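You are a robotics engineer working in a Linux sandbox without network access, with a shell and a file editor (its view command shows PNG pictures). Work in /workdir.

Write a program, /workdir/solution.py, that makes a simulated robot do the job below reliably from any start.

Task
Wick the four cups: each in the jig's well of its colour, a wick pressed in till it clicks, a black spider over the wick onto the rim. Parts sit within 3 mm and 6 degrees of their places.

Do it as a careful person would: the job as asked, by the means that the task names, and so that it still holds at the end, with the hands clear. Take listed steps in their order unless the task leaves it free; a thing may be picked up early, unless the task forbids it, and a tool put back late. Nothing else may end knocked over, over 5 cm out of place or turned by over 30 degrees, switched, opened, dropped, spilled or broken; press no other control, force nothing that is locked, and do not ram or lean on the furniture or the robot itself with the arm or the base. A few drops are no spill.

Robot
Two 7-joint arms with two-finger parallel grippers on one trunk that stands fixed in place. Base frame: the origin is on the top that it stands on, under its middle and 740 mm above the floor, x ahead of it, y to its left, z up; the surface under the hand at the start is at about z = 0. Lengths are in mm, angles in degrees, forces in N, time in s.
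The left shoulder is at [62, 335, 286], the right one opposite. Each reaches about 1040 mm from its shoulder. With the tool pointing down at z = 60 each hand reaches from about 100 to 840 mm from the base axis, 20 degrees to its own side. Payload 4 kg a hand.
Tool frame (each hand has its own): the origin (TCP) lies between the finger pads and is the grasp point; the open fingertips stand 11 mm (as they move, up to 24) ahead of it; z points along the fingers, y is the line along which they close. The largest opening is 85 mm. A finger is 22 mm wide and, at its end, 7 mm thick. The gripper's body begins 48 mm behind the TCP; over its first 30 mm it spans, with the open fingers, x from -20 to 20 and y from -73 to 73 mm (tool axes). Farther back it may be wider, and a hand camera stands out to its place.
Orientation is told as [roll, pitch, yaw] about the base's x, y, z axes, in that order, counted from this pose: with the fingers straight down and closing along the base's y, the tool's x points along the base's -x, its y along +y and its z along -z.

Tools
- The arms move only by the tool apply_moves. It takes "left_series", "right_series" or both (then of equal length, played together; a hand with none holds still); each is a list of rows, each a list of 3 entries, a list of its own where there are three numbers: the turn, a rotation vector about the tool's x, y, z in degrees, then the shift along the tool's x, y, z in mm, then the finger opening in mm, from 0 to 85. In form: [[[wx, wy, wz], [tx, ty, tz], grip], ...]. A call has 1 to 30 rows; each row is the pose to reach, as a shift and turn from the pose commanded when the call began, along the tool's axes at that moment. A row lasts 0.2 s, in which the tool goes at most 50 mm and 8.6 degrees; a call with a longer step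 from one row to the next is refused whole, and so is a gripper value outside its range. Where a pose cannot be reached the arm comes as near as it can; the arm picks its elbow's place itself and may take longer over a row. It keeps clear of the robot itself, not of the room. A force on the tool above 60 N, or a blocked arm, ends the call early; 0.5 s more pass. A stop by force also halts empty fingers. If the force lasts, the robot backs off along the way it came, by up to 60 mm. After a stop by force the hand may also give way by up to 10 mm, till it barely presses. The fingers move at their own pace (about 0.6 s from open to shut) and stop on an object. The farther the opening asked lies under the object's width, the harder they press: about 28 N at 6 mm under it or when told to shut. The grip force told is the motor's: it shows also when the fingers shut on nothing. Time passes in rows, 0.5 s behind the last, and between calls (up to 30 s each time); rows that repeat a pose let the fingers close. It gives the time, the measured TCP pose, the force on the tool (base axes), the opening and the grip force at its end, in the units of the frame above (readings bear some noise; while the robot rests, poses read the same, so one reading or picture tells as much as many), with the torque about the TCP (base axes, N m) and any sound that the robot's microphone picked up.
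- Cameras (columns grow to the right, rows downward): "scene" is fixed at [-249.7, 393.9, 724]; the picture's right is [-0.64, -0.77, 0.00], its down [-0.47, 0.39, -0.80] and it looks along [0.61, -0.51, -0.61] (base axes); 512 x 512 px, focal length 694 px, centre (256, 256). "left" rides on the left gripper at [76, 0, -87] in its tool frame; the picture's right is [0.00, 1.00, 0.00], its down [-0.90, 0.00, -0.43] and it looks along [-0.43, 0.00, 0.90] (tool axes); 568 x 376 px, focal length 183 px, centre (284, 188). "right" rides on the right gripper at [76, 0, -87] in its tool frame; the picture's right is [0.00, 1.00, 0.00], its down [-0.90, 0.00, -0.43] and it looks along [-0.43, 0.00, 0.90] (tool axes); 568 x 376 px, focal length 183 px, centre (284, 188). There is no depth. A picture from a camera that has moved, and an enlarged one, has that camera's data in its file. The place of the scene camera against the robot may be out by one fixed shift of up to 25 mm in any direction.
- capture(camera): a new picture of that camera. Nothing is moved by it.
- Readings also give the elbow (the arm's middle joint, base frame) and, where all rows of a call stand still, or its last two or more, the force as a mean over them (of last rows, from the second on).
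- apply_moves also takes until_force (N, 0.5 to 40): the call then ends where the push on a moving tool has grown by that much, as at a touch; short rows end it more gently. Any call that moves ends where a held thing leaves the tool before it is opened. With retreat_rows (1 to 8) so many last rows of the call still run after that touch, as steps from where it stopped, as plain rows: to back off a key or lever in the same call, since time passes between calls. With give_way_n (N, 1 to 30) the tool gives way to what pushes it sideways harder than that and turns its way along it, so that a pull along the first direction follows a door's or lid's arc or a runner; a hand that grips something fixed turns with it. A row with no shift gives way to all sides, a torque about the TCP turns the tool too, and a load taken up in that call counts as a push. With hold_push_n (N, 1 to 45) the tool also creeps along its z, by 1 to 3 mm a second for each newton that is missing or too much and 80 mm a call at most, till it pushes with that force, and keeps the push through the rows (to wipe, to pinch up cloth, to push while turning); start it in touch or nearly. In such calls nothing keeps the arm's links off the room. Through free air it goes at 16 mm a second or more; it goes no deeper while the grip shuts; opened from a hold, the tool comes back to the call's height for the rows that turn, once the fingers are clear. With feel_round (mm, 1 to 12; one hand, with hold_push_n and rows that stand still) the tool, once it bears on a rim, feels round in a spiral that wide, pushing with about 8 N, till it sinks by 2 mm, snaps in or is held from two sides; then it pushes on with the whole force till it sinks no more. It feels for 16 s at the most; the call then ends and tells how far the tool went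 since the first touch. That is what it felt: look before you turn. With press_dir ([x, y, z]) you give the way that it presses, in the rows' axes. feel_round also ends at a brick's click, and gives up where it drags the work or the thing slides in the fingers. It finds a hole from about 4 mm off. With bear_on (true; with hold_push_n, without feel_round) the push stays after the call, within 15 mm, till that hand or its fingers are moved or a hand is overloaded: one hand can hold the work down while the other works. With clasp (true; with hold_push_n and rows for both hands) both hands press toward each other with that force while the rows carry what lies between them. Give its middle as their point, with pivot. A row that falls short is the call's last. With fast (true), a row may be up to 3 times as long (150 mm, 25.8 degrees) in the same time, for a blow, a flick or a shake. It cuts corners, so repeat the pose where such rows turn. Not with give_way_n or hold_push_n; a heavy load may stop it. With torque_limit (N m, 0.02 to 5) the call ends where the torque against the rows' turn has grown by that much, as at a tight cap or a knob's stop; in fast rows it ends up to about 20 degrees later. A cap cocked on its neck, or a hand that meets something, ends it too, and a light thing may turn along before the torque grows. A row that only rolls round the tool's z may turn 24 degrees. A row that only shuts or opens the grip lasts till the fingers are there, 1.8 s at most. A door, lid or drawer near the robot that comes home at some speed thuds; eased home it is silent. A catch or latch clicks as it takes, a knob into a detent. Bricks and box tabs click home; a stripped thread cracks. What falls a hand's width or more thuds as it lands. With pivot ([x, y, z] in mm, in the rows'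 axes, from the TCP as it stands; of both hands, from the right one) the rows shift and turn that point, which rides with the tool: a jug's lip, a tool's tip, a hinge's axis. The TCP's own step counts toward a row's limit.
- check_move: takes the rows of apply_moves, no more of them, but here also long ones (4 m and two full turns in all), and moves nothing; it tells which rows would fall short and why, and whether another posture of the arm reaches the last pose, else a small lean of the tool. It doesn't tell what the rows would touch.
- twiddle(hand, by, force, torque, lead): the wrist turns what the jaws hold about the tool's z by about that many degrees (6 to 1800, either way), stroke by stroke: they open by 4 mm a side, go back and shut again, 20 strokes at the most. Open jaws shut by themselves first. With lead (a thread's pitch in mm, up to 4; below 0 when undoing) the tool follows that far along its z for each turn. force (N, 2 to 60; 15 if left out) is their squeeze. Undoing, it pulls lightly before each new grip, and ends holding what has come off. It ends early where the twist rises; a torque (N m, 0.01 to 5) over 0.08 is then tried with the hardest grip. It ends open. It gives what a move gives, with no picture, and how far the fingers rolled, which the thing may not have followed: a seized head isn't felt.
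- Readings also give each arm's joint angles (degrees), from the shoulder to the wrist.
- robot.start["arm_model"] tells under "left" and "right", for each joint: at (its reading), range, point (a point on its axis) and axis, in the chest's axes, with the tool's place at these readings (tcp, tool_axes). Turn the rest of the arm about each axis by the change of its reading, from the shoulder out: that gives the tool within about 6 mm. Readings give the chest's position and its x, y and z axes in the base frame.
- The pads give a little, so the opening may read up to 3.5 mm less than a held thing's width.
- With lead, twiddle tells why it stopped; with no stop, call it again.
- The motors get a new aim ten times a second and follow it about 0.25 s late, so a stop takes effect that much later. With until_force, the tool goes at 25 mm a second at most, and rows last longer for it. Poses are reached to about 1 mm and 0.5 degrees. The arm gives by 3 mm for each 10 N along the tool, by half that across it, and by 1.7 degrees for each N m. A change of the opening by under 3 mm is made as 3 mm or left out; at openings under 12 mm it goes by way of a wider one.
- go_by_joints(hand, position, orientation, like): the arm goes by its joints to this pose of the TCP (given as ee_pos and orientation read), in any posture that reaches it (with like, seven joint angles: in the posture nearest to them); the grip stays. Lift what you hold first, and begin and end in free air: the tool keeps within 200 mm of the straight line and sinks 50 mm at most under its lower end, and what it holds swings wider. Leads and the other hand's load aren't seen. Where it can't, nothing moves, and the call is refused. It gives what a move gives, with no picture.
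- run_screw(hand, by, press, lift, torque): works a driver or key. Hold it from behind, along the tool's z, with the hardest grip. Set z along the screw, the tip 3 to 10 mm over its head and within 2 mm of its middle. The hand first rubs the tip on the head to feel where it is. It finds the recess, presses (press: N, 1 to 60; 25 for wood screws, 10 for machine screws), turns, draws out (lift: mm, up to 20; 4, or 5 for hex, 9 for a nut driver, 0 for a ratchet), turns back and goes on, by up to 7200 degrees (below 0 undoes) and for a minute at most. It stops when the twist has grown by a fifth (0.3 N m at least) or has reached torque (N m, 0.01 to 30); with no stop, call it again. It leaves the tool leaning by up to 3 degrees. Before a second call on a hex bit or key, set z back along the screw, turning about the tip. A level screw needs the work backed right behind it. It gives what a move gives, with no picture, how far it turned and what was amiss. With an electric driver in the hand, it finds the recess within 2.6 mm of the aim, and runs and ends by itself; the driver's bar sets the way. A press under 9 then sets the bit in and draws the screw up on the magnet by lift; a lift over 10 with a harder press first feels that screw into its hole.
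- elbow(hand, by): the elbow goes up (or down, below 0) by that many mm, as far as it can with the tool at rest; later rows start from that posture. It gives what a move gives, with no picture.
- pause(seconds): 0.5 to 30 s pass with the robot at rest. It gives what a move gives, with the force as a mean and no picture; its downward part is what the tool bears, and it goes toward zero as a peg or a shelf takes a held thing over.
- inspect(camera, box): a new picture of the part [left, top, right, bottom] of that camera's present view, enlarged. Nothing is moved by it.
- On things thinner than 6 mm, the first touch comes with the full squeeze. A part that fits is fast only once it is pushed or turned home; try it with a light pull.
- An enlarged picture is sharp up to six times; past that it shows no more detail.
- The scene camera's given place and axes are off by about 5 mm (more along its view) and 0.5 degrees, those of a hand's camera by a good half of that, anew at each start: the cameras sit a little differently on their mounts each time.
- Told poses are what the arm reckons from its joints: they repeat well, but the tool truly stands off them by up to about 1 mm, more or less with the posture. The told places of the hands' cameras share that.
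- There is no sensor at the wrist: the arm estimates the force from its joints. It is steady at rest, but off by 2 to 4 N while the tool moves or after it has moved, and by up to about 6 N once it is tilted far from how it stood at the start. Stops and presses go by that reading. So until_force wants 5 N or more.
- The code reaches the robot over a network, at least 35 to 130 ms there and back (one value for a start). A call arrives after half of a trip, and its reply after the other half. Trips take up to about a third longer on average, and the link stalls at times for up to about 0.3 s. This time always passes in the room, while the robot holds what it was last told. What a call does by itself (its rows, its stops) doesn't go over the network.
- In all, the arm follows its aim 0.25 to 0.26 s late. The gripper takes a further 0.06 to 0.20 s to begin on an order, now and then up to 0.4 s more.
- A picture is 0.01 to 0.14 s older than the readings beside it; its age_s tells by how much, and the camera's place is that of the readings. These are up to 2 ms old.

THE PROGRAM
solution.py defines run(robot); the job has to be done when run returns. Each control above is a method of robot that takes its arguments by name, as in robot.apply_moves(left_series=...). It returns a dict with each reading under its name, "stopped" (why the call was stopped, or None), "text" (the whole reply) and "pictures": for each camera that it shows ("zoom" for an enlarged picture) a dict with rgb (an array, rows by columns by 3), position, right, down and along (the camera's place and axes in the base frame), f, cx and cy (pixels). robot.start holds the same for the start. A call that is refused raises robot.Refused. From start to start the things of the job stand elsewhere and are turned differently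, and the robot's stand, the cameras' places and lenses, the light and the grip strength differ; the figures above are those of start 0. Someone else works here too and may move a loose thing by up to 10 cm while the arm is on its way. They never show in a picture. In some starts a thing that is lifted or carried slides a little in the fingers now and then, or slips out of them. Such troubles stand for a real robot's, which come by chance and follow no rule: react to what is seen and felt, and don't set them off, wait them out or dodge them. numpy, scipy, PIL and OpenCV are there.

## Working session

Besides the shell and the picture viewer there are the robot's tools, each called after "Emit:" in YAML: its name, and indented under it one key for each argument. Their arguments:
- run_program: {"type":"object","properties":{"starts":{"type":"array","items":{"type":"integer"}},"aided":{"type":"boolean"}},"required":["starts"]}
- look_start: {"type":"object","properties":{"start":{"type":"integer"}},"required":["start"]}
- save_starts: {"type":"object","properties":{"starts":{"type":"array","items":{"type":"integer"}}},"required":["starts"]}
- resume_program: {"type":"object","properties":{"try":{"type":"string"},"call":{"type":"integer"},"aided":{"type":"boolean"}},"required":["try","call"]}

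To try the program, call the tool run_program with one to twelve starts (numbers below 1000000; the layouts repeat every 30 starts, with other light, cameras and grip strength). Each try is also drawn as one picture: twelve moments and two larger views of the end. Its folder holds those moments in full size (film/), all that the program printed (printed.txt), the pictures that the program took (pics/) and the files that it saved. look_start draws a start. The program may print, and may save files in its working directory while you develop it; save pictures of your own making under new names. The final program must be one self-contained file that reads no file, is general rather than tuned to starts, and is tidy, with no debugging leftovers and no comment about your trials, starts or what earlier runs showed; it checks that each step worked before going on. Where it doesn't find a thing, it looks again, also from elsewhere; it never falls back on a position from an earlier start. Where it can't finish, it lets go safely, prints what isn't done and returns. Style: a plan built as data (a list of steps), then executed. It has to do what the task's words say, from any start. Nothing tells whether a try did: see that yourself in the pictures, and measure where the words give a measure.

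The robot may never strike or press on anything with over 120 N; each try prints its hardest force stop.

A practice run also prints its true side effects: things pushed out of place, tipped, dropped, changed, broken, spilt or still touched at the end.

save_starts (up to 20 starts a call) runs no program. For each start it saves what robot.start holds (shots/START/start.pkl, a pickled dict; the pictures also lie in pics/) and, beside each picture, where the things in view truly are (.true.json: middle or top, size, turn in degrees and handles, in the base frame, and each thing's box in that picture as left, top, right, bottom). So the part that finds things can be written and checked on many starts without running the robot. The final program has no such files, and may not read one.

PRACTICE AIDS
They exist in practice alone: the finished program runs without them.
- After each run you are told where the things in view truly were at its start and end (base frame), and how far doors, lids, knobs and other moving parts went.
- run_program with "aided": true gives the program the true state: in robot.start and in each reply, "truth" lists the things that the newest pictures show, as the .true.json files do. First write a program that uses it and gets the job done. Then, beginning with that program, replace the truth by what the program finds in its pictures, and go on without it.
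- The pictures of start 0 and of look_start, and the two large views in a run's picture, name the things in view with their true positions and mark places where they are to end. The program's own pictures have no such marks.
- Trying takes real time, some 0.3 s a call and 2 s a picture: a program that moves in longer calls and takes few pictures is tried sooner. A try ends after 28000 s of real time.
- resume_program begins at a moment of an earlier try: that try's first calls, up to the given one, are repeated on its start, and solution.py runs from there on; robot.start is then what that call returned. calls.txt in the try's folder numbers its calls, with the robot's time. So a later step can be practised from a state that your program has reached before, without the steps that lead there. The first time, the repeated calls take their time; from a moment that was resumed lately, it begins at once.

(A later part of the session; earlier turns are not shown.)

Emit:
resume_program:
  try: "014_start5"
  call: 174
  aided: true

```text
start 5: the program ran to its end; ended at 216 s after 22 calls; force stops 0; side effects: none; picture: runs/021_start5/film.png
truly, at the start (base frame, mm): wicking jig middle [237.0, -36.0, 16.0], turned 33.0 degrees; candle cup middle [306.0, 195.0, 38.0], turned -87.0 degrees; wick spider middle [299.0, -338.0, 20.0], turned -85.0 degrees; candle cup middle [390.0, 287.0, 38.0], turned -87.0 degrees; wick spider middle [306.0, -420.0, 20.0], turned -85.0 degrees; candle cup middle [302.0, 283.0, 38.0], turned -87.0 degrees; wick spider middle [391.0, -331.0, 20.0], turned -85.0 degrees; candle cup middle [394.0, 199.0, 38.0], turned -87.0 degrees; wick spider middle [397.0, -413.0, 20.0], turned -85.0 degrees; stiff wick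 middle [268.0, -272.0, 54.0], turned -85.0 degrees; stiff wick middle [316.0, -268.0, 54.0], turned -85.0 degrees; stiff wick middle [363.0, -264.0, 54.0], turned -85.0 degrees; stiff wick middle [411.0, -260.0, 54.0], turned -85.0 degrees; wicking leaflet middle [578.0, -20.0, 133.0], turned -91.0 degrees; wick board middle [346.0, -351.0, 4.0], turned -85.0 degrees; cup board middle [348.0, 241.0, 4.0], turned -87.0 degrees
truly, at the end (base frame, mm): wicking jig middle [238.0, -37.0, 16.0], turned 33.0 degrees; candle cup middle [301.0, 96.0, 26.0], turned -58.0 degrees; wick spider middle [299.0, -338.0, 20.0], turned -85.0 degrees; candle cup middle [358.0, 119.0, 30.0], turned -137.0 degrees; wick spider middle [306.0, -420.0, 20.0], turned -85.0 degrees; candle cup middle [245.0, 175.0, 35.0], turned -93.0 degrees; wick spider middle [391.0, -331.0, 20.0], turned -85.0 degrees; candle cup middle [402.0, 89.0, 30.0], turned -55.0 degrees; wick spider middle [397.0, -413.0, 20.0], turned -85.0 degrees; stiff wick middle [268.0, -272.0, 54.0], turned -85.0 degrees; stiff wick middle [316.0, -268.0, 54.0], turned -85.0 degrees; stiff wick middle [363.0, -264.0, 54.0], turned -85.0 degrees; stiff wick middle [411.0, -260.0, 54.0], turned -85.0 degrees; cup board middle [348.0, 241.0, 4.0], turned -87.0 degrees; wick board middle [346.0, -351.0, 4.0], turned -85.0 degrees; wicking leaflet middle [578.0, -20.0, 133.0], turned -91.0 degrees
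```

Emit:
resume_program:
  try: "014_start9"
  call: 180
  aided: true

```text
start 9: the program ran to its end; ended at 216 s after 22 calls; force stops 0; side effects: none; picture: runs/022_start9/film.png
truly, at the start (base frame, mm): wicking jig middle [290.0, -43.0, 16.0], turned -161.0 degrees; candle cup middle [300.0, 151.0, 38.0], turned -93.0 degrees; wick spider middle [305.0, -381.0, 20.0], turned -89.0 degrees; candle cup middle [392.0, 235.0, 38.0], turned -93.0 degrees; wick spider middle [294.0, -468.0, 20.0], turned -90.0 degrees; candle cup middle [304.0, 239.0, 38.0], turned -93.0 degrees; wick spider middle [392.0, -380.0, 20.0], turned 115.0 degrees; candle cup middle [388.0, 147.0, 38.0], turned -93.0 degrees; wick spider middle [365.0, -471.0, 20.0], turned 85.0 degrees; stiff wick middle [268.0, -317.0, 54.0], turned -90.0 degrees; stiff wick middle [316.0, -317.0, 54.0], turned -90.0 degrees; stiff wick middle [364.0, -317.0, 54.0], turned -90.0 degrees; stiff wick middle [412.0, -317.0, 54.0], turned -90.0 degrees; wicking leaflet middle [591.0, -43.0, 133.0], turned -95.0 degrees; wick board middle [340.0, -402.0, 4.0], turned -90.0 degrees; cup board middle [346.0, 193.0, 4.0], turned -93.0 degrees
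truly, at the end (base frame, mm): wicking jig middle [290.0, -43.0, 16.0], turned -161.0 degrees; candle cup middle [408.0, -20.0, 52.0], turned -100.0 degrees; wick spider middle [305.0, -381.0, 20.0], turned -89.0 degrees; candle cup middle [398.0, 178.0, 38.0], turned -104.0 degrees; wick spider middle [294.0, -468.0, 20.0], turned -90.0 degrees; candle cup middle [325.0, 144.0, 38.0], turned -115.0 degrees; wick spider middle [392.0, -380.0, 20.0], turned 115.0 degrees; candle cup middle [352.0, 70.0, 30.0], turned -103.0 degrees; wick spider middle [365.0, -471.0, 20.0], turned 85.0 degrees; stiff wick middle [268.0, -317.0, 54.0], turned -90.0 degrees; stiff wick middle [316.0, -317.0, 54.0], turned -90.0 degrees; stiff wick middle [364.0, -317.0, 54.0], turned -90.0 degrees; stiff wick middle [412.0, -317.0, 54.0], turned -90.0 degrees; cup board middle [346.0, 193.0, 4.0], turned -93.0 degrees; wick board middle [340.0, -402.0, 4.0], turned -90.0 degrees; wicking leaflet middle [591.0, -43.0, 133.0], turned -95.0 degrees
```

Emit:
resume_program:
  try: "014_start22"
  call: 189
  aided: true

```text
start 22: the program ran to its end; ended at 226 s after 21 calls; force stops 0; side effects: none; picture: runs/023_start22/film.png
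truly, at the start (base frame, mm): wicking jig middle [293.0, 43.0, 16.0], turned -162.0 degrees; candle cup middle [306.0, 347.0, 38.0], turned -82.0 degrees; wick spider middle [294.0, -186.0, 20.0], turned -90.0 degrees; candle cup middle [381.0, 447.0, 38.0], turned -82.0 degrees; wick spider middle [294.0, -268.0, 20.0], turned -90.0 degrees; candle cup middle [294.0, 435.0, 38.0], turned -82.0 degrees; wick spider middle [386.0, -186.0, 20.0], turned -90.0 degrees; candle cup middle [393.0, 359.0, 38.0], turned -82.0 degrees; wick spider middle [386.0, -268.0, 20.0], turned -90.0 degrees; stiff wick middle [268.0, -117.0, 54.0], turned -90.0 degrees; stiff wick middle [316.0, -117.0, 54.0], turned -90.0 degrees; stiff wick middle [364.0, -117.0, 54.0], turned -90.0 degrees; stiff wick middle [412.0, -117.0, 54.0], turned -90.0 degrees; wicking leaflet middle [609.0, 112.0, 133.0], turned -91.0 degrees; cup board middle [344.0, 397.0, 4.0], turned -82.0 degrees; wick board middle [340.0, -202.0, 4.0], turned -90.0 degrees
truly, at the end (base frame, mm): wicking jig middle [293.0, 43.0, 16.0], turned -162.0 degrees; candle cup middle [332.0, 202.0, 30.0], turned -126.0 degrees; wick spider middle [294.0, -186.0, 20.0], turned -90.0 degrees; candle cup middle [411.0, 215.0, 30.0], turned -111.0 degrees; wick spider middle [294.0, -268.0, 20.0], turned -90.0 degrees; candle cup middle [263.0, 178.0, 26.0], turned -157.0 degrees; wick spider middle [386.0, -186.0, 20.0], turned -90.0 degrees; candle cup middle [357.0, 156.0, 30.0], turned -114.0 degrees; wick spider middle [386.0, -268.0, 20.0], turned -90.0 degrees; stiff wick middle [268.0, -117.0, 54.0], turned -90.0 degrees; stiff wick middle [316.0, -117.0, 54.0], turned -90.0 degrees; stiff wick middle [364.0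, -117.0, 54.0], turned -90.0 degrees; stiff wick middle [412.0, -117.0, 54.0], turned -90.0 degrees; wick board middle [340.0, -202.0, 4.0], turned -90.0 degrees; wicking leaflet middle [609.0, 112.0, 133.0], turned -91.0 degrees
```

Emit:
resume_program:
  try: "014_start27"
  call: 205
  aided: true

```text
start 27: the program ran to its end; ended at 231 s after 22 calls; force stops 0; side effects: none; picture: runs/024_start27/film.png
truly, at the start (base frame, mm): wicking jig middle [275.0, -47.0, 16.0], turned -90.0 degrees; candle cup middle [278.0, 200.0, 38.0], turned -83.0 degrees; wick spider middle [305.0, -333.0, 20.0], turned -94.0 degrees; candle cup middle [355.0, 298.0, 38.0], turned -83.0 degrees; wick spider middle [292.0, -406.0, 20.0], turned 172.0 degrees; candle cup middle [268.0, 287.0, 38.0], turned -83.0 degrees; wick spider middle [397.0, -338.0, 20.0], turned -94.0 degrees; candle cup middle [365.0, 210.0, 38.0], turned -83.0 degrees; wick spider middle [392.0, -420.0, 20.0], turned -94.0 degrees; stiff wick middle [283.0, -262.0, 54.0], turned -94.0 degrees; stiff wick middle [331.0, -265.0, 54.0], turned -94.0 degrees; stiff wick middle [379.0, -268.0, 54.0], turned -94.0 degrees; stiff wick middle [427.0, -271.0, 54.0], turned -94.0 degrees; wicking leaflet middle [593.0, -29.0, 133.0], turned -88.0 degrees; wick board middle [350.0, -351.0, 4.0], turned -94.0 degrees; cup board middle [317.0, 249.0, 4.0], turned -83.0 degrees
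truly, at the end (base frame, mm): wicking jig middle [275.0, -47.0, 16.0], turned -90.0 degrees; candle cup middle [288.0, 164.0, 38.0], turned -95.0 degrees; wick spider middle [305.0, -333.0, 20.0], turned -94.0 degrees; candle cup middle [338.0, 126.0, 53.0], turned -83.0 degrees; wick spider middle [292.0, -406.0, 20.0], turned 172.0 degrees; candle cup middle [363.0, -44.0, 26.0], turned 70.0 degrees; wick spider middle [397.0, -338.0, 20.0], turned -94.0 degrees; candle cup middle [398.0, 137.0, 30.0], turned -28.0 degrees; wick spider middle [392.0, -420.0, 20.0], turned -94.0 degrees; stiff wick middle [283.0, -262.0, 54.0], turned -94.0 degrees; stiff wick middle [331.0, -265.0, 54.0], turned -94.0 degrees; stiff wick middle [379.0, -268.0, 54.0], turned -94.0 degrees; stiff wick middle [427.0, -271.0, 54.0], turned -94.0 degrees; wick board middle [350.0, -351.0, 4.0], turned -94.0 degrees; cup board middle [317.0, 249.0, 4.0], turned -83.0 degrees; wicking leaflet middle [593.0, -29.0, 133.0], turned -88.0 degrees
```

Emit:
resume_program:
  try: "014_start1"
  call: 189
  aided: true

```text
start 1: the program ran to its end; ended at 229 s after 22 calls; force stops 0; side effects: none; picture: runs/025_start1/film.png
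truly, at the start (base frame, mm): wicking jig middle [275.0, -47.0, 16.0], turned -90.0 degrees; candle cup middle [294.0, 184.0, 38.0], turned -85.0 degrees; wick spider middle [294.0, -336.0, 20.0], turned -90.0 degrees; candle cup middle [374.0, 279.0, 38.0], turned -85.0 degrees; wick spider middle [294.0, -418.0, 20.0], turned -90.0 degrees; candle cup middle [286.0, 272.0, 38.0], turned -85.0 degrees; wick spider middle [398.0, -327.0, 20.0], turned 77.0 degrees; candle cup middle [382.0, 192.0, 38.0], turned -85.0 degrees; wick spider middle [386.0, -418.0, 20.0], turned -90.0 degrees; stiff wick middle [268.0, -267.0, 54.0], turned -90.0 degrees; stiff wick middle [316.0, -267.0, 54.0], turned -90.0 degrees; stiff wick middle [364.0, -267.0, 54.0], turned -90.0 degrees; stiff wick middle [412.0, -267.0, 54.0], turned -90.0 degrees; wicking leaflet middle [587.0, -53.0, 133.0], turned -96.0 degrees; wick board middle [340.0, -352.0, 4.0], turned -90.0 degrees; cup board middle [334.0, 232.0, 4.0], turned -85.0 degrees
truly, at the end (base frame, mm): wicking jig middle [275.0, -47.0, 16.0], turned -90.0 degrees; candle cup middle [281.0, 95.0, 62.0], turned -100.0 degrees; wick spider middle [294.0, -336.0, 20.0], turned -90.0 degrees; candle cup middle [325.0, 48.0, 62.0], turned -98.0 degrees; wick spider middle [294.0, -418.0, 20.0], turned -90.0 degrees; candle cup middle [310.0, -21.0, 62.0], turned -123.0 degrees; wick spider middle [398.0, -327.0, 20.0], turned 77.0 degrees; candle cup middle [387.0, 159.0, 38.0], turned -96.0 degrees; wick spider middle [386.0, -418.0, 20.0], turned -90.0 degrees; stiff wick middle [268.0, -267.0, 54.0], turned -90.0 degrees; stiff wick middle [316.0, -267.0, 54.0], turned -90.0 degrees; stiff wick middle [364.0, -267.0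, 54.0], turned -90.0 degrees; stiff wick middle [412.0, -267.0, 54.0], turned -90.0 degrees; wick board middle [340.0, -352.0, 4.0], turned -90.0 degrees; cup board middle [334.0, 232.0, 4.0], turned -85.0 degrees; wicking leaflet middle [587.0, -53.0, 133.0], turned -96.0 degrees
```

```bash
cd /workdir; wc -l dev/src/*.py; cat dev/src/10_head.py dev/src/20_motion.py
```

```text
  120 dev/src/10_head.py
  213 dev/src/20_motion.py
  344 dev/src/30_vision.py
  228 dev/src/35_things.py
  535 dev/src/40_job.py
 1440 total
"""Wick four candle cups: cups into their wells, wicks clicked in, spiders onto the rims.

Lengths are in mm, angles in degrees, forces in N; places are in the robot's base frame.
A tool attitude is told as a heading (the way its camera side faces) and a tilt (about the
line along which the fingers close, the camera side going down).
"""
from dataclasses import dataclass, field
from itertools import permutations

import cv2
import numpy as np
from scipy import ndimage, optimize
from scipy.spatial.transform import Rotation

# The jig, in its own frame: x along the row of wells, y away from the labels.
JIG_HALF = (162.0, 52.0)
JIG_TOP = 32.0
WELL_X = (-117.0, -39.0, 39.0, 117.0)
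WELL_Y = 8.0
WELL_FLOOR = 14.0
LABEL_Y = -38.0
LABEL_HALF = (22.0, 9.0)

# The parts; heights count from a part's foot.
BOARD_TOP = 8.0
BOARD_HALVES = ((90.0, 90.0), (110.0, 100.0))
CUP_RADIUS, CUP_HEIGHT = 26.0, 60.0
WICK_RADIUS, WICK_HEIGHT = 10.0, 92.0
SPIDER_RADIUS, SPIDER_HEIGHT = 30.0, 25.0
RIM = WELL_FLOOR + CUP_HEIGHT
WICK_SEAT = 19.0
SPIDER_SEAT = RIM - 7.0

# The leaflet leans back on its stand.
LEAFLET_HALF, LEAFLET_TOP, LEAFLET_LEAN = 210.0, 265.0, 0.5

# The robot.
UPPER_ARM, FOREARM, WRIST = 420.8, 314.5, 309.5
SHOULDER = {"left": np.array([62.0, 335.0, 286.0]), "right": np.array([62.0, -335.0, 286.0])}
FINGERS_DOWN = np.diag([-1.0, 1.0, -1.0])
UP = np.array([0.0, 0.0, 1.0])

# Heights: of a parked hand, of empty fingers on their way, and of a carried part's foot.
HIGH, FREE_AIR, CARRY_HEIGHT = 330.0, 130.0, 30.0


class Setback(Exception):
    """A step did not work out; it may be tried anew."""


def wrap(angle, period=360.0):
    return (angle + period / 2) % period - period / 2


def along(angle):
    """Level unit vector(s) of a heading."""
    angle = np.radians(angle)
    return np.stack([np.cos(angle), np.sin(angle), np.zeros_like(angle)], -1)


def bearing(vector):
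    return float(np.degrees(np.arctan2(vector[1], vector[0])))


def turn(rotvec):
    return Rotation.from_rotvec(rotvec, degrees=True).as_matrix()


def spin(angle):
    return turn([0.0, 0.0, angle])


def attitude(heading, tilt=0.0):
    return spin(heading - 180.0) @ turn([0.0, -tilt, 0.0]) @ FINGERS_DOWN


def apart(a, b):
    """Level distance between two places."""
    return float(np.hypot(a[0] - b[0], a[1] - b[1]))


@dataclass
class Pose:
    """A place and axes (the columns of R)."""
    p: np.ndarray
    R: np.ndarray = field(default_factory=lambda: np.eye(3))

    def __matmul__(self, other):
        return Pose(self.p + self.R @ other.p, self.R @ other.R)

    def inverse(self):
        return Pose(-self.R.T @ self.p, self.R.T)

    def points(self, local):
        return np.asarray(local, float) @ self.R.T + self.p

    def shifted(self, by):
        return Pose(self.p + by, self.R)

    def at_height(self, z):
        return Pose(np.array([self.p[0], self.p[1], z]), self.R)

    def offset_to(self, other):
        """Turn and shift, along this pose's axes, that lead to the other pose."""
        return (Rotation.from_matrix(self.R.T @ other.R).as_rotvec(degrees=True),
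                self.R.T @ (other.p - self.p))

    @property
    def yaw(self):
        return bearing(self.R[:, 0])

    @property
    def lean(self):
        return float(np.degrees(np.arccos(np.clip(self.R[2, 2], -1, 1))))


def upright(x, y, z, yaw=0.0):
    return Pose(np.array([x, y, z], float), spin(yaw))


# ---------------------------------------------------------------- reach and clearance

def fingertip(opening):
    """How far the fingertips stand ahead of the TCP."""
    return min(24.0, np.sqrt(57.15 ** 2 - (opening / 2 - 4.9) ** 2) - 32.0)


def strain(side, pose):
    """How awkward a pose is for an arm with its elbow up; infinite if it is out of reach."""
    span = pose.p - WRIST * pose.R[:, 2] - SHOULDER[side]
    reach = np.linalg.norm(span)
    if not 258.0 < reach < 715.0:
        return np.inf
    ahead = span / reach
    across = np.cross(UP, ahead)
    across /= np.linalg.norm(across)
    part = (reach ** 2 + UPPER_ARM ** 2 - FOREARM ** 2) / (2 * reach)
    elbow = part * ahead + np.sqrt(UPPER_ARM ** 2 - part ** 2) * np.cross(ahead, across)
    hinge = np.cross((span - elbow) / FOREARM, pose.R[:, 2])
    bend = np.degrees(np.arctan2(np.linalg.norm(hinge), (span - elbow) @ pose.R[:, 2] / FOREARM))
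    twist = np.degrees(np.arctan2(np.linalg.norm(np.cross(across, hinge)), across @ hinge))
    roll = np.degrees(np.arctan2(hinge @ pose.R[:, 0], -hinge @ pose.R[:, 1]))
    if not 12.0 < bend < 110.0 or twist > 100.0 or abs(roll) > 135.0:
        return np.inf
    return (max(0.0, 270.0 - reach) + max(0.0, 22.0 - bend) + max(0.0, bend - 100.0)
            + (twist / 30.0) ** 2 + (roll / 50.0) ** 2)


def block(x, y, z, step=8.0):
    """Points that fill a box given by its three ranges."""
    axes = [np.linspace(lo, hi, int(np.ceil((hi - lo) / step)) + 1) for lo, hi in (x, y, z)]
    return np.stack(np.meshgrid(*axes), -1).reshape(-1, 3)


def hand_points(opening):
    """Points in the tool frame that outline the fingers, the gripper, its camera and the wrist."""
    tip, inner = fingertip(opening), opening / 2
    finger = np.vstack([block((-11, 11), (inner, inner + 7), (tip - 8, tip)),
                        block((-8, 8), (inner + 7, inner + 14), (tip - 38, tip - 10)),
                        block((-14, 14), (inner + 10, inner + 31), (tip - 70, tip - 45), 10)])
    return np.vstack([finger, finger * [1, -1, 1],
                      block((-20, 20), (-62, 62), (-78, -48), 14),
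                      block((58, 94), (-16, 16), (-105, -69), 12),
                      block((-45, 85), (-48, 48), (-190, -130), 33),
                      block((-40, 40), (-40, 40), (-350, -230), 40)])


class Room:
    """A map of how high things stand on the table, drawn from their convex solids."""
    CELL, CORNER, SIZE = 2.0, np.array([-200.0, -1000.0]), np.array([600, 1000])

    def __init__(self, solids):
        self.maps = {0: np.zeros(self.SIZE[::-1], np.float32)}
        for solid in sorted(solids, key=lambda solid: solid[:, 2].max()):
            cv2.fillConvexPoly(self.maps[0], cv2.convexHull(self.cells(solid)), float(solid[:, 2].max()))

    def cells(self, points):
        return np.clip(np.rint((points[:, :2] - self.CORNER) / self.CELL), 0, self.SIZE - 1).astype(np.int32)

    def ground(self, points, margin=0):
        """The height of the highest thing within a margin of each point."""
        if margin not in self.maps:
            disc = cv2.getStructuringElement(cv2.MORPH_ELLIPSE, (2 * int(margin / self.CELL) + 1,) * 2)
            self.maps[margin] = cv2.dilate(self.maps[0], disc)
        column, row = self.cells(points).T
        return self.maps[margin][row, column]

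    def rise(self, points, margin, level=0.0):
        """How far the points must go up to clear, by a margin, all that stands above a level."""
        ground = self.ground(points, margin)
        return float(np.max(np.where(ground > level + 1.0, ground + margin, -np.inf) - points[:, 2]))


# ---------------------------------------------------------------- moving

def subdivide(path, step, angle_step=7.5):
    """Poses along path(0..1), close enough together to be rows of a move."""
    for count in range(1, 400):
        poses = [path(k / count) for k in range(count + 1)]
        steps = [a.offset_to(b) for a, b in zip(poses, poses[1:])]
        if all(np.linalg.norm(w) <= angle_step and np.linalg.norm(t) <= step for w, t in steps):
            break
    return poses[1:]


def line(start, end, step=40.0):
    w, _ = start.offset_to(end)
    return subdivide(lambda s: Pose(start.p + s * (end.p - start.p), start.R @ turn(s * w)), step)


class Arm:
    """One arm: its readings, the pose it was last told, and its ways of moving."""

    def __init__(self, robot, side):
        self.robot, self.side = robot, side
        self.heard = []
        self.note(robot.start)
        self.aim = self.pose
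        self.opening = 85.0
        self.holds = None
        self.camera = Camera(self)

    def note(self, reply):
        def read(name):
            return np.array(reply[f"{self.side}_{name}"], float)
        R = Rotation.from_euler("xyz", read("orientation"), degrees=True).as_matrix()
        self.pose = Pose(read("ee_pos"), R @ FINGERS_DOWN)
        self.force, self.joints, self.elbow = read("force"), read("joint angles"), read("elbow")
        self.width = float(read("width"))
        self.stopped = reply["stopped"]
        if reply.get("heard"):
            self.heard.append(str(reply["heard"]))

    def follow(self, poses, **options):
        """Pass through the poses; tells whether the last one was reached."""
        for first in range(0, len(poses), 30):
            part = poses[first:first + 30]
            rows = [[w.tolist(), t.tolist(), self.opening]
                    for w, t in (self.aim.offset_to(pose) for pose in part)]
            reply = self.robot.apply_moves(**{f"{self.side}_series": rows}, **options)
            self.note(reply)
            self.aim = part[-1]
            fell_short = any("out of reach" in key for key in reply)
            if self.stopped or fell_short:
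                self.aim = self.pose
                return False
        return True

    def pass_through(self, poses):
        if not self.follow(poses):
            raise Setback(f"the {self.side} hand: {self.stopped or 'out of reach'}")

    def go(self, pose, step=35.0):
        """Go straight to a pose through free air."""
        if max(np.linalg.norm(part) for part in self.aim.offset_to(pose)) > 0.05:
            self.pass_through(line(self.aim, pose, step))

    def rest(self):
        self.note(self.robot.pause(seconds=0.5))

    def settle(self, pose):
        """Go to a pose and take out the error that the readings show."""
        self.go(pose, step=20.0)
        for _ in range(2):
            self.rest()
            error = pose.p - self.pose.p
            if np.linalg.norm(error) < 0.4:
                break
            self.go(self.aim.shifted(error))

    def feel(self, shift, force=7.0):
        """Move slowly by a shift until the hand meets something; tells whether it ended early."""
        return not self.follow(line(self.aim, self.aim.shifted(shift), 5.0), until_force=force)

    def grip(self, opening):
        self.opening = float(opening)
        self.follow([self.aim])

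    def outward(self, place):
        return bearing(np.asarray(place) - SHOULDER[self.side])

    def polar(self, pose):
        """The wrist's distance and bearing from the shoulder, and the tool's height and attitude."""
        span = pose.p - WRIST * pose.R[:, 2] - SHOULDER[self.side]
        heading = bearing(pose.R[:, 1]) + 90.0
        tilt = np.degrees(np.arctan2(-pose.R[2, 0], -pose.R[2, 2]))
        return np.array([np.hypot(span[0], span[1]), bearing(span), pose.p[2],
                         wrap(heading - bearing(span)), tilt])

    def arc(self, start, end, step=35.0):
        """A way round the shoulder on which the wrist never rolls through its limit."""
        a, b = self.polar(start), self.polar(end)
        roll = self.joints[6] * (1.0 if self.side == "left" else -1.0)
        if abs(a[3]) > 120.0 and abs(roll) > 100.0 and a[3] * roll > 0:
            a[3] -= 360.0 * np.sign(a[3])

        def plain(q):
            R = attitude(q[1] + q[3], q[4])
            return Pose(SHOULDER[self.side] + q[0] * along(q[1]) + WRIST * R[:, 2], R).at_height(q[2])
        rests = [plain(a).offset_to(start), plain(b).offset_to(end)]

        def path(s):
            w, t = ((1 - s) * u + s * v for u, v in zip(*rests))
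            return plain(a + s * (b - a)) @ Pose(t, turn(w))
        return subdivide(path, step)

    def travel(self, goal, room, load=None):
        """Go to a pose over whatever stands in the way; a load is carried slowly and low."""
        points, floor, step = hand_points(self.opening), FREE_AIR, 35.0
        if load is not None:
            points, floor, step = np.vstack([points, load]), CARRY_HEIGHT, 16.0
        way = [self.aim] + self.arc(self.aim, goal, step)
        rises = [max(room.rise(pose.points(points), 12), floor - pose.points(points)[:, 2].min()) for pose in way]
        needed = np.array([pose.p[2] for pose in way]) + rises
        needed = np.maximum(np.where(needed > 2 * HIGH, 0.0, needed), min(self.aim.p[2], goal.p[2]))
        needed[[0, -1]] = np.maximum(needed[[0, -1]], [self.aim.p[2], goal.p[2]])
        rows_apart = np.abs(np.subtract.outer(np.arange(len(way)), np.arange(len(way))))
        heights = np.max(needed - 0.8 * step * np.maximum(rows_apart - 1, 0), axis=1)
        way = [pose.at_height(z) for pose, z in zip(way, heights)]
        self.go(way[0], step)
        self.pass_through(way[1:])
        self.go(goal, step)
        if load is None:
            self.keep_elbow_up()

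    def keep_elbow_up(self):
        span = self.pose.p - WRIST * self.pose.R[:, 2] - SHOULDER[self.side]
        aside = np.cross(along(bearing(span)), self.elbow - SHOULDER[self.side])[2]
        if abs(aside) > 110.0:
            self.note(self.robot.elbow(hand=self.side, by=120.0))
            self.aim = self.pose
```

```bash
cd /workdir; cat dev/src/30_vision.py
```

```text
# ---------------------------------------------------------------- shapes

def ring(radius, z, x=0.0, y=0.0):
    """A closed level circle."""
    return radius * along(np.linspace(0.0, 360.0, 41)) + [x, y, z]


def rectangle(half, z, x=0.0, y=0.0):
    corners = np.array([[1, 1, 0], [-1, 1, 0], [-1, -1, 0], [1, -1, 0], [1, 1, 0]])
    return corners * [half[0], half[1], 0.0] + [x, y, z]


def lathe(*profile):
    """The corners of a convex round body with the given (radius, z) profile."""
    return np.vstack([ring(radius, z)[:-1] for radius, z in profile])


def box(x, y, z):
    return np.array([[a, b, c] for a in x for b in y for c in z], float)


def dots(curve, spacing):
    """Evenly spaced points of a curve, and its direction at each."""
    length = np.append(0.0, np.cumsum(np.linalg.norm(np.diff(curve, axis=0), axis=1)))
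    count = max(2, int(length[-1] / spacing))
    at = (np.arange(count) + 0.5) * length[-1] / count
    piece = np.searchsorted(length, at) - 1
    direction = (curve[piece + 1] - curve[piece]) / np.diff(length)[piece, None]
    return curve[piece] + direction * (at - length[piece])[:, None], direction


def any_edge(step):
    return np.linalg.norm(step, axis=-1)


def dark_inside(step):
    return step[..., 0]


def bright_inside(step):
    return -step[..., 0]


def colour_edge(step):
    return np.linalg.norm(step * [0.55, 1.0, 1.0], axis=-1)


@dataclass
class Shape:
    """Convex solids whose joint silhouette shows, and closed curves that show from above.

    contrast tells how much a step of colour, from inside to outside, looks like its edge.
    """
    solids: list
    marks: list
    contrast: callable
    spacing: float

    def placed(self, pose):
        return [pose.points(solid) for solid in self.solids]


def gripper_solids(opening):
    """Convex solids in the tool frame that cover what the hand's camera sees of the gripper."""
    tip, inner = fingertip(opening), opening / 2
    knuckle = box((-16, 16), (inner - 1, inner + 25), (tip - 43, tip - 60))
    finger = [box((-12, 12), (inner - 0.5, inner + 9), (tip + 1, tip - 43)),
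              np.vstack([box((-9, 9), (inner + 5, inner + 15), (tip - 8,)),
                         box((-15, 15), (inner + 5, inner + 28), (tip - 45,))]),
              np.vstack([knuckle, box((-21, 21), (5, 50), (-85, -100))]),
              np.vstack([knuckle, box((-15, 15), (50, 75), (-65, -100))])]
    return finger + [solid * [1, -1, 1] for solid in finger] + [box((-38, 38), (-45, 45), (-66, -130))]


# ---------------------------------------------------------------- pictures

TO_SHADE_AND_HUE = np.array([[1 / 3, 1 / 3, 1 / 3], [0.71, -0.71, 0.0], [0.41, 0.41, -0.82]], np.float32)


class View:
    """A picture with its camera and the solids that block its sight.

    Colours are logarithms (shade and two hue axes), so that shadow and colour cast only add to them.
    """

    def __init__(self, picture, mount, blinds=()):
        axes = np.column_stack([picture[name] for name in ("right", "down", "along")])
        self.told = Pose(np.array(picture["position"], float), axes)
        self.eye = self.told @ mount
        self.f, self.middle = float(picture["f"]), np.array([picture["cx"], picture["cy"]], float)
        rgb = np.asarray(picture["rgb"], np.float32)
        self.size = np.array(rgb.shape[1::-1])
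        rgb = rgb * (190.0 / max(float(np.percentile(rgb, 80)), 4.0))
        grain = float(np.median(np.abs(rgb - cv2.GaussianBlur(rgb, (0, 0), 1.5))))
        self.blur = float(np.clip(0.5 + 0.13 * grain, 0.7, 2.2))
        self.colour = np.log(cv2.GaussianBlur(rgb, (0, 0), self.blur) + 25.0) @ TO_SHADE_AND_HUE.T
        self.faint = 0.04 + 0.006 * grain
        self.open = np.ones(rgb.shape[:2], np.uint8)
        for solid in blinds:
            if self.depth(solid).max() > 10.0:
                hull = cv2.convexHull(np.clip(self.project(solid), -2e4, 2e4).astype(np.int32))
                cv2.fillConvexPoly(self.open, hull, 0)

    def depth(self, points):
        return (points - self.eye.p) @ self.eye.R[:, 2]

    def project(self, points):
        local = (points - self.eye.p) @ self.eye.R
        return self.middle + self.f * local[..., :2] / np.maximum(local[..., 2:], 5.0)

    def scale(self, points):
        """Pixels to the millimetre."""
        return self.f / np.maximum(self.depth(points), 5.0)

    def read(self, pixels, image=None):
        grid = np.clip(pixels - 0.5, -9.0, 9e3).astype(np.float32).reshape(len(pixels), -1, 2)
        values = cv2.remap(self.colour if image is None else image, grid, None, cv2.INTER_LINEAR,
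                           borderMode=cv2.BORDER_REPLICATE)
        return values.reshape(pixels.shape[:-1] + values.shape[2:])

    def shows(self, pixels):
        inside = np.all((pixels > 3.0) & (pixels < self.size - 3.0), axis=-1)
        column, row = np.moveaxis(np.clip(pixels, 0, self.size - 1).astype(int), -1, 0)
        return inside & (self.open[row, column] > 0)

    def colour_at(self, points):
        """The middle colour at those of the points that show, or None."""
        pixels = self.project(points)
        seen = self.shows(pixels)
        return np.median(self.read(pixels[seen]), axis=0) if seen.sum() >= 3 else None

    def outline(self, shape, pose):
        """The shape's edge points that show (in its own frame), their normals in the picture,
        and the share of its outline that they make up."""
        hulls = [solid[cv2.convexHull(self.project(pose.points(solid)).astype(np.float32),
                                      returnPoints=False)[:, 0]] for solid in shape.solids]
        above = pose.inverse().points(self.eye.p)[2]
        curves = ([np.vstack([hull, hull[:1]]) for hull in hulls]
                  + [mark for mark in shape.marks if above > mark[0, 2]])
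        polygons = [self.project(pose.points(curve)) for curve in curves]
        found, whole = [], 0
        for index, (curve, polygon) in enumerate(zip(curves, polygons)):
            points, direction = dots(curve, shape.spacing)
            pixels = self.project(pose.points(points))
            tangent = self.project(pose.points(points + 0.1 * direction)) - pixels
            sense = np.sign(cv2.contourArea(polygon.astype(np.float32), oriented=True))
            normals = sense * tangent[:, ::-1] * [1, -1] / (np.linalg.norm(tangent, axis=1)[:, None] + 1e-9)
            free = np.ones(len(points), bool)
            for other in range(len(hulls)):
                if index < len(hulls) and other != index:
                    free &= ~enclosed(pixels + 2.0 * normals, polygons[other])
            whole += free.sum()
            free &= self.shows(pixels) & self.shows(pixels + 3.0 * normals)
            found.append(np.hstack([points, normals])[free])
        found = np.vstack(found)
        return found[:, :3], found[:, 3:], len(found) / max(whole, 1)

    def edges(self, points, normals, reach, contrast, keep=5):
        """The likeliest edges across each outline point: their offsets in pixels, and weights."""
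        half = int(np.ceil(reach * np.median(self.scale(points)))) + 3
        offsets = np.arange(-half, half + 1.0)
        probes = self.project(points)[:, None] + offsets[:, None] * normals[:, None]
        profile = self.read(probes)
        strength = contrast(profile[:, 2:] - profile[:, :-2]) * (0.6 + 0.6 * self.blur)
        before, here, after = strength[:, :-2], strength[:, 1:-1], strength[:, 2:]
        peak = (here > before) & (here >= after) & (here > 0) & self.shows(probes[:, 2:-2])
        place = offsets[2:-2] + 0.5 * (before - after) / np.minimum(before - 2 * here + after, -1e-6)
        weight = peak * here ** 2 / (here ** 2 + self.faint ** 2)
        best = np.argsort(-weight, axis=1)[:, :keep]
        return np.take_along_axis(place * peak, best, 1), np.take_along_axis(weight, best, 1)


class Camera:
    """The camera on a hand."""

    def __init__(self, arm):
        self.arm = arm
        self.mount = Pose(np.zeros(3))
        self.whole = View(self.picture(), self.mount)
        self.place = arm.pose.inverse() @ self.whole.told

    def picture(self, box=None):
        robot, side = self.arm.robot, self.arm.side
        if box is None:
            return robot.capture(camera=side)["pictures"][side]
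        return robot.inspect(camera=side, box=box)["pictures"]["zoom"]

    def look(self, points=None, blinds=()):
        """A view, enlarged on the points if there are any; a dim one is the mean of several pictures."""
        self.arm.rest()
        box = None
        if points is not None:
            self.whole.eye = self.arm.pose @ self.place @ self.mount
            pixels = self.whole.project(points)
            low = np.clip(pixels.min(0) - 8.0, 0.0, self.whole.size - 60.0)
            high = np.clip(pixels.max(0) + 8.0, low + 40.0, self.whole.size)
            box = [int(value) for value in (*low, *high)]
        pictures = [self.picture(box)]
        if np.percentile(pictures[0]["rgb"], 80) < 60:
            pictures += [self.picture(box) for _ in range(3)]
        mean = dict(pictures[0], rgb=np.mean([picture["rgb"] for picture in pictures], axis=0))
        gripper = [self.arm.pose.points(solid) for solid in gripper_solids(self.arm.width)]
        return View(mean, self.mount, gripper + list(blinds))


def enclosed(points, polygon):
    """Which points lie in a closed convex polygon."""
    side, to = np.diff(polygon, axis=0), points[:, None] - polygon[:-1]
    cross = side[:, 0] * to[..., 1] - side[:, 1] * to[..., 0]
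    return np.all(cross >= 0, axis=1) | np.all(cross <= 0, axis=1)


# ---------------------------------------------------------------- fitting a shape to pictures

@dataclass
class Sighting:
    """A fitted pose, the share of its visible outline that lies on edges, the share that is
    visible, and for each view the matched points, normals, pixels and weights."""
    pose: Pose
    support: float = 0.0
    seen: float = 0.0
    matches: list = field(default_factory=list)


def freedom(x=0.0, y=0.0, z=0.0, roll=0.0, pitch=0.0, yaw=0.0):
    """How far a pose may be off, along and about the axes of a frame."""
    return np.array([x, y, z, roll, pitch, yaw], float)


def nudged(pose, frame, change):
    """The pose shifted along, and turned about, the axes of a frame."""
    return frame @ Pose(change[:3], turn(change[3:])) @ frame.inverse() @ pose


def consensus(slopes, offsets, weights, blur, drift, spread, rng):
    """The change, in units of the prior's spread, that lays most outline points on an edge."""
    def agreement(changes, width):
        miss = offsets - (changes @ slopes.T)[..., None]
        return miss, weights * np.exp(-0.5 * (miss / (width * blur[:, None])) ** 2)

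    def merit(changes, width):
        return (agreement(changes, width)[1].max(-1).mean(-1)
                - 0.004 * np.sum((changes + drift) ** 2, axis=1))
    changes = rng.uniform(-1.0, 1.0, (600 if spread > 0.5 else 60, len(drift))) * 1.6 * spread
    changes[0] = 0.0
    width = max(1.0, 0.25 * spread * np.median(np.linalg.norm(slopes, axis=1) / blur))
    changes = changes[np.argsort(-merit(changes, width))[:12]]
    for width in np.geomspace(width, 1.0, 8):
        miss, fit = agreement(changes, width)
        fit = fit / (fit.sum(-1, keepdims=True) + 0.15) / (width * blur[:, None]) ** 2 / 4.0
        normal = np.einsum("sn,ni,nj->sij", fit.sum(-1), slopes, slopes) + np.eye(len(drift))
        pull = (fit * miss).sum(-1) @ slopes - changes - drift
        changes = changes + np.linalg.solve(normal, pull[..., None])[..., 0]
    best = changes[np.argmax(merit(changes, 1.0))]
    return best, agreement(best[None], 1.0)[1][0]


def fit(shape, guess, views, leeway, frame=None):
    """Lay a shape's outline on the edges in the views, starting from a guess with that leeway."""
    frame = frame or Pose(guess.p)
    axes = np.diag(leeway)[leeway > 0]
    drift, rng = np.zeros(len(axes)), np.random.default_rng(0)
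    sighting = Sighting(guess)
    for spread in (1.0, 0.3, 0.1):
        pose, rows, shares = sighting.pose, [], []
        for view in views:
            points, normals, share = view.outline(shape, pose)
            shares.append(share)
            if len(points) < 12:
                continue
            pixels, scale = view.project(pose.points(points)), view.scale(pose.points(points))
            moved = [nudged(guess, frame, drift @ axes + 0.05 * axis).points(points) for axis in axes]
            slopes = 20.0 * np.sum((view.project(np.array(moved)) - pixels) * normals, axis=-1).T
            reach = 1.0 + 1.8 * spread * np.percentile(np.linalg.norm(slopes, axis=1) / scale, 80)
            offsets, weights = view.edges(pose.points(points), normals, reach, shape.contrast)
            blur = np.hypot(0.55 + 0.2 * view.blur, 0.25 * scale)
            rows.append((slopes, offsets, weights, blur, (view, points, normals, pixels)))
        if not rows:
            return Sighting(guess)
        change, agreed = consensus(*(np.concatenate([row[k] for row in rows]) for k in range(4)),
                                   drift, spread, rng)
        drift = drift + change
        sighting = Sighting(nudged(guess, frame, drift @ axes), float(agreed.max(1).mean()), max(shares))
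    for (_, offsets, _, _, (view, points, normals, pixels)), part in zip(
            rows, np.split(agreed, np.cumsum([len(row[0]) for row in rows]))):
        chosen = np.take_along_axis(offsets, part.argmax(1)[:, None], 1)
        sighting.matches.append((view, points, normals, pixels + chosen * normals, part.max(1)))
    return sighting


def likely_places(view, curves, level, centre, radius, pixel, yaws, count):
    """Where level curves lie best on a view's edges, for a thing standing at that level."""
    steps = np.arange(-radius, radius + pixel, pixel)
    x, y = np.meshgrid(centre[0] + steps, centre[1] + steps)
    ground = np.stack([x, y, np.full_like(x, level + np.vstack(curves)[:, 2].mean())], -1)
    pixels = view.project(ground)
    shown = view.shows(pixels) & (view.depth(ground) > 30.0)
    if not shown.any():
        return []
    shrink = pixel * float(np.median(view.scale(ground[shown])))
    top = view.read(pixels, cv2.GaussianBlur(view.colour, (0, 0), max(0.3, 0.5 * shrink)))
    gx, gy = (cv2.Sobel(top, -1, a, 1 - a) / 4.0 for a in (1, 0))
    power = (np.sum(gx ** 2 + gy ** 2, -1) + view.faint ** 2) / (cv2.erode(shown.astype(np.uint8), None) + 1e-9)
    fields = [(np.sum(gx ** 2 - gy ** 2, -1) / power).astype(np.float32),
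              (np.sum(2 * gx * gy, -1) / power).astype(np.float32)]
    points, direction = (np.vstack(part) for part in zip(*(dots(curve, pixel) for curve in curves)))
    half = int(np.linalg.norm(points[:, :2], axis=1).max() / pixel) + 2
    best, best_yaw = np.zeros(x.shape, np.float32), np.zeros(x.shape)
    for yaw in yaws:
        column, row = np.rint(points @ spin(yaw).T / pixel + half).astype(int).T[:2]
        across = 2 * (np.arctan2(direction[:, 1], direction[:, 0]) + np.radians(yaw + 90.0))
        score = np.zeros_like(best)
        for edge_field, wave in zip(fields, (np.cos(across), np.sin(across))):
            kernel = np.zeros((2 * half + 1,) * 2, np.float32)
            np.add.at(kernel, (row, column), wave / len(points))
            score += cv2.filter2D(edge_field, -1, kernel, borderType=cv2.BORDER_CONSTANT)
        best_yaw[score > best] = yaw
        best = np.maximum(best, score)
    rows, columns = np.nonzero((best == ndimage.maximum_filter(best, 7)) & (best > 0.12))
    order = np.argsort(-best[rows, columns])[:count]
    return [upright(x[r, c], y[r, c], level, best_yaw[r, c]) for r, c in zip(rows[order], columns[order])]


def true_mount(sightings):
    """How a camera sits on its mount, and where the jig stands, from several sightings of the jig."""
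    matches = [match for sighting in sightings for match in sighting.matches]
    rough = sightings[-1].pose

    def unpack(q):
        return (Pose(3.0 * q[:3], turn(0.4 * q[3:6])),
                upright(*(rough.p[:2] + 10.0 * q[6:8]), 0.0, rough.yaw + 2.0 * q[8]))

    def misses(q):
        mount, jig = unpack(q)
        parts = [q]
        for view, points, normals, pixels, weights in matches:
            view.eye = view.told @ mount
            miss = np.sum((view.project(jig.points(points)) - pixels) * normals, axis=1)
            parts.append(weights * miss / view.scale(jig.points(points)))
        return np.concatenate(parts)
    solution = optimize.least_squares(misses, np.zeros(9), loss="soft_l1")
    return *unpack(solution.x), float(np.sqrt(np.mean(solution.fun[9:] ** 2)))
```

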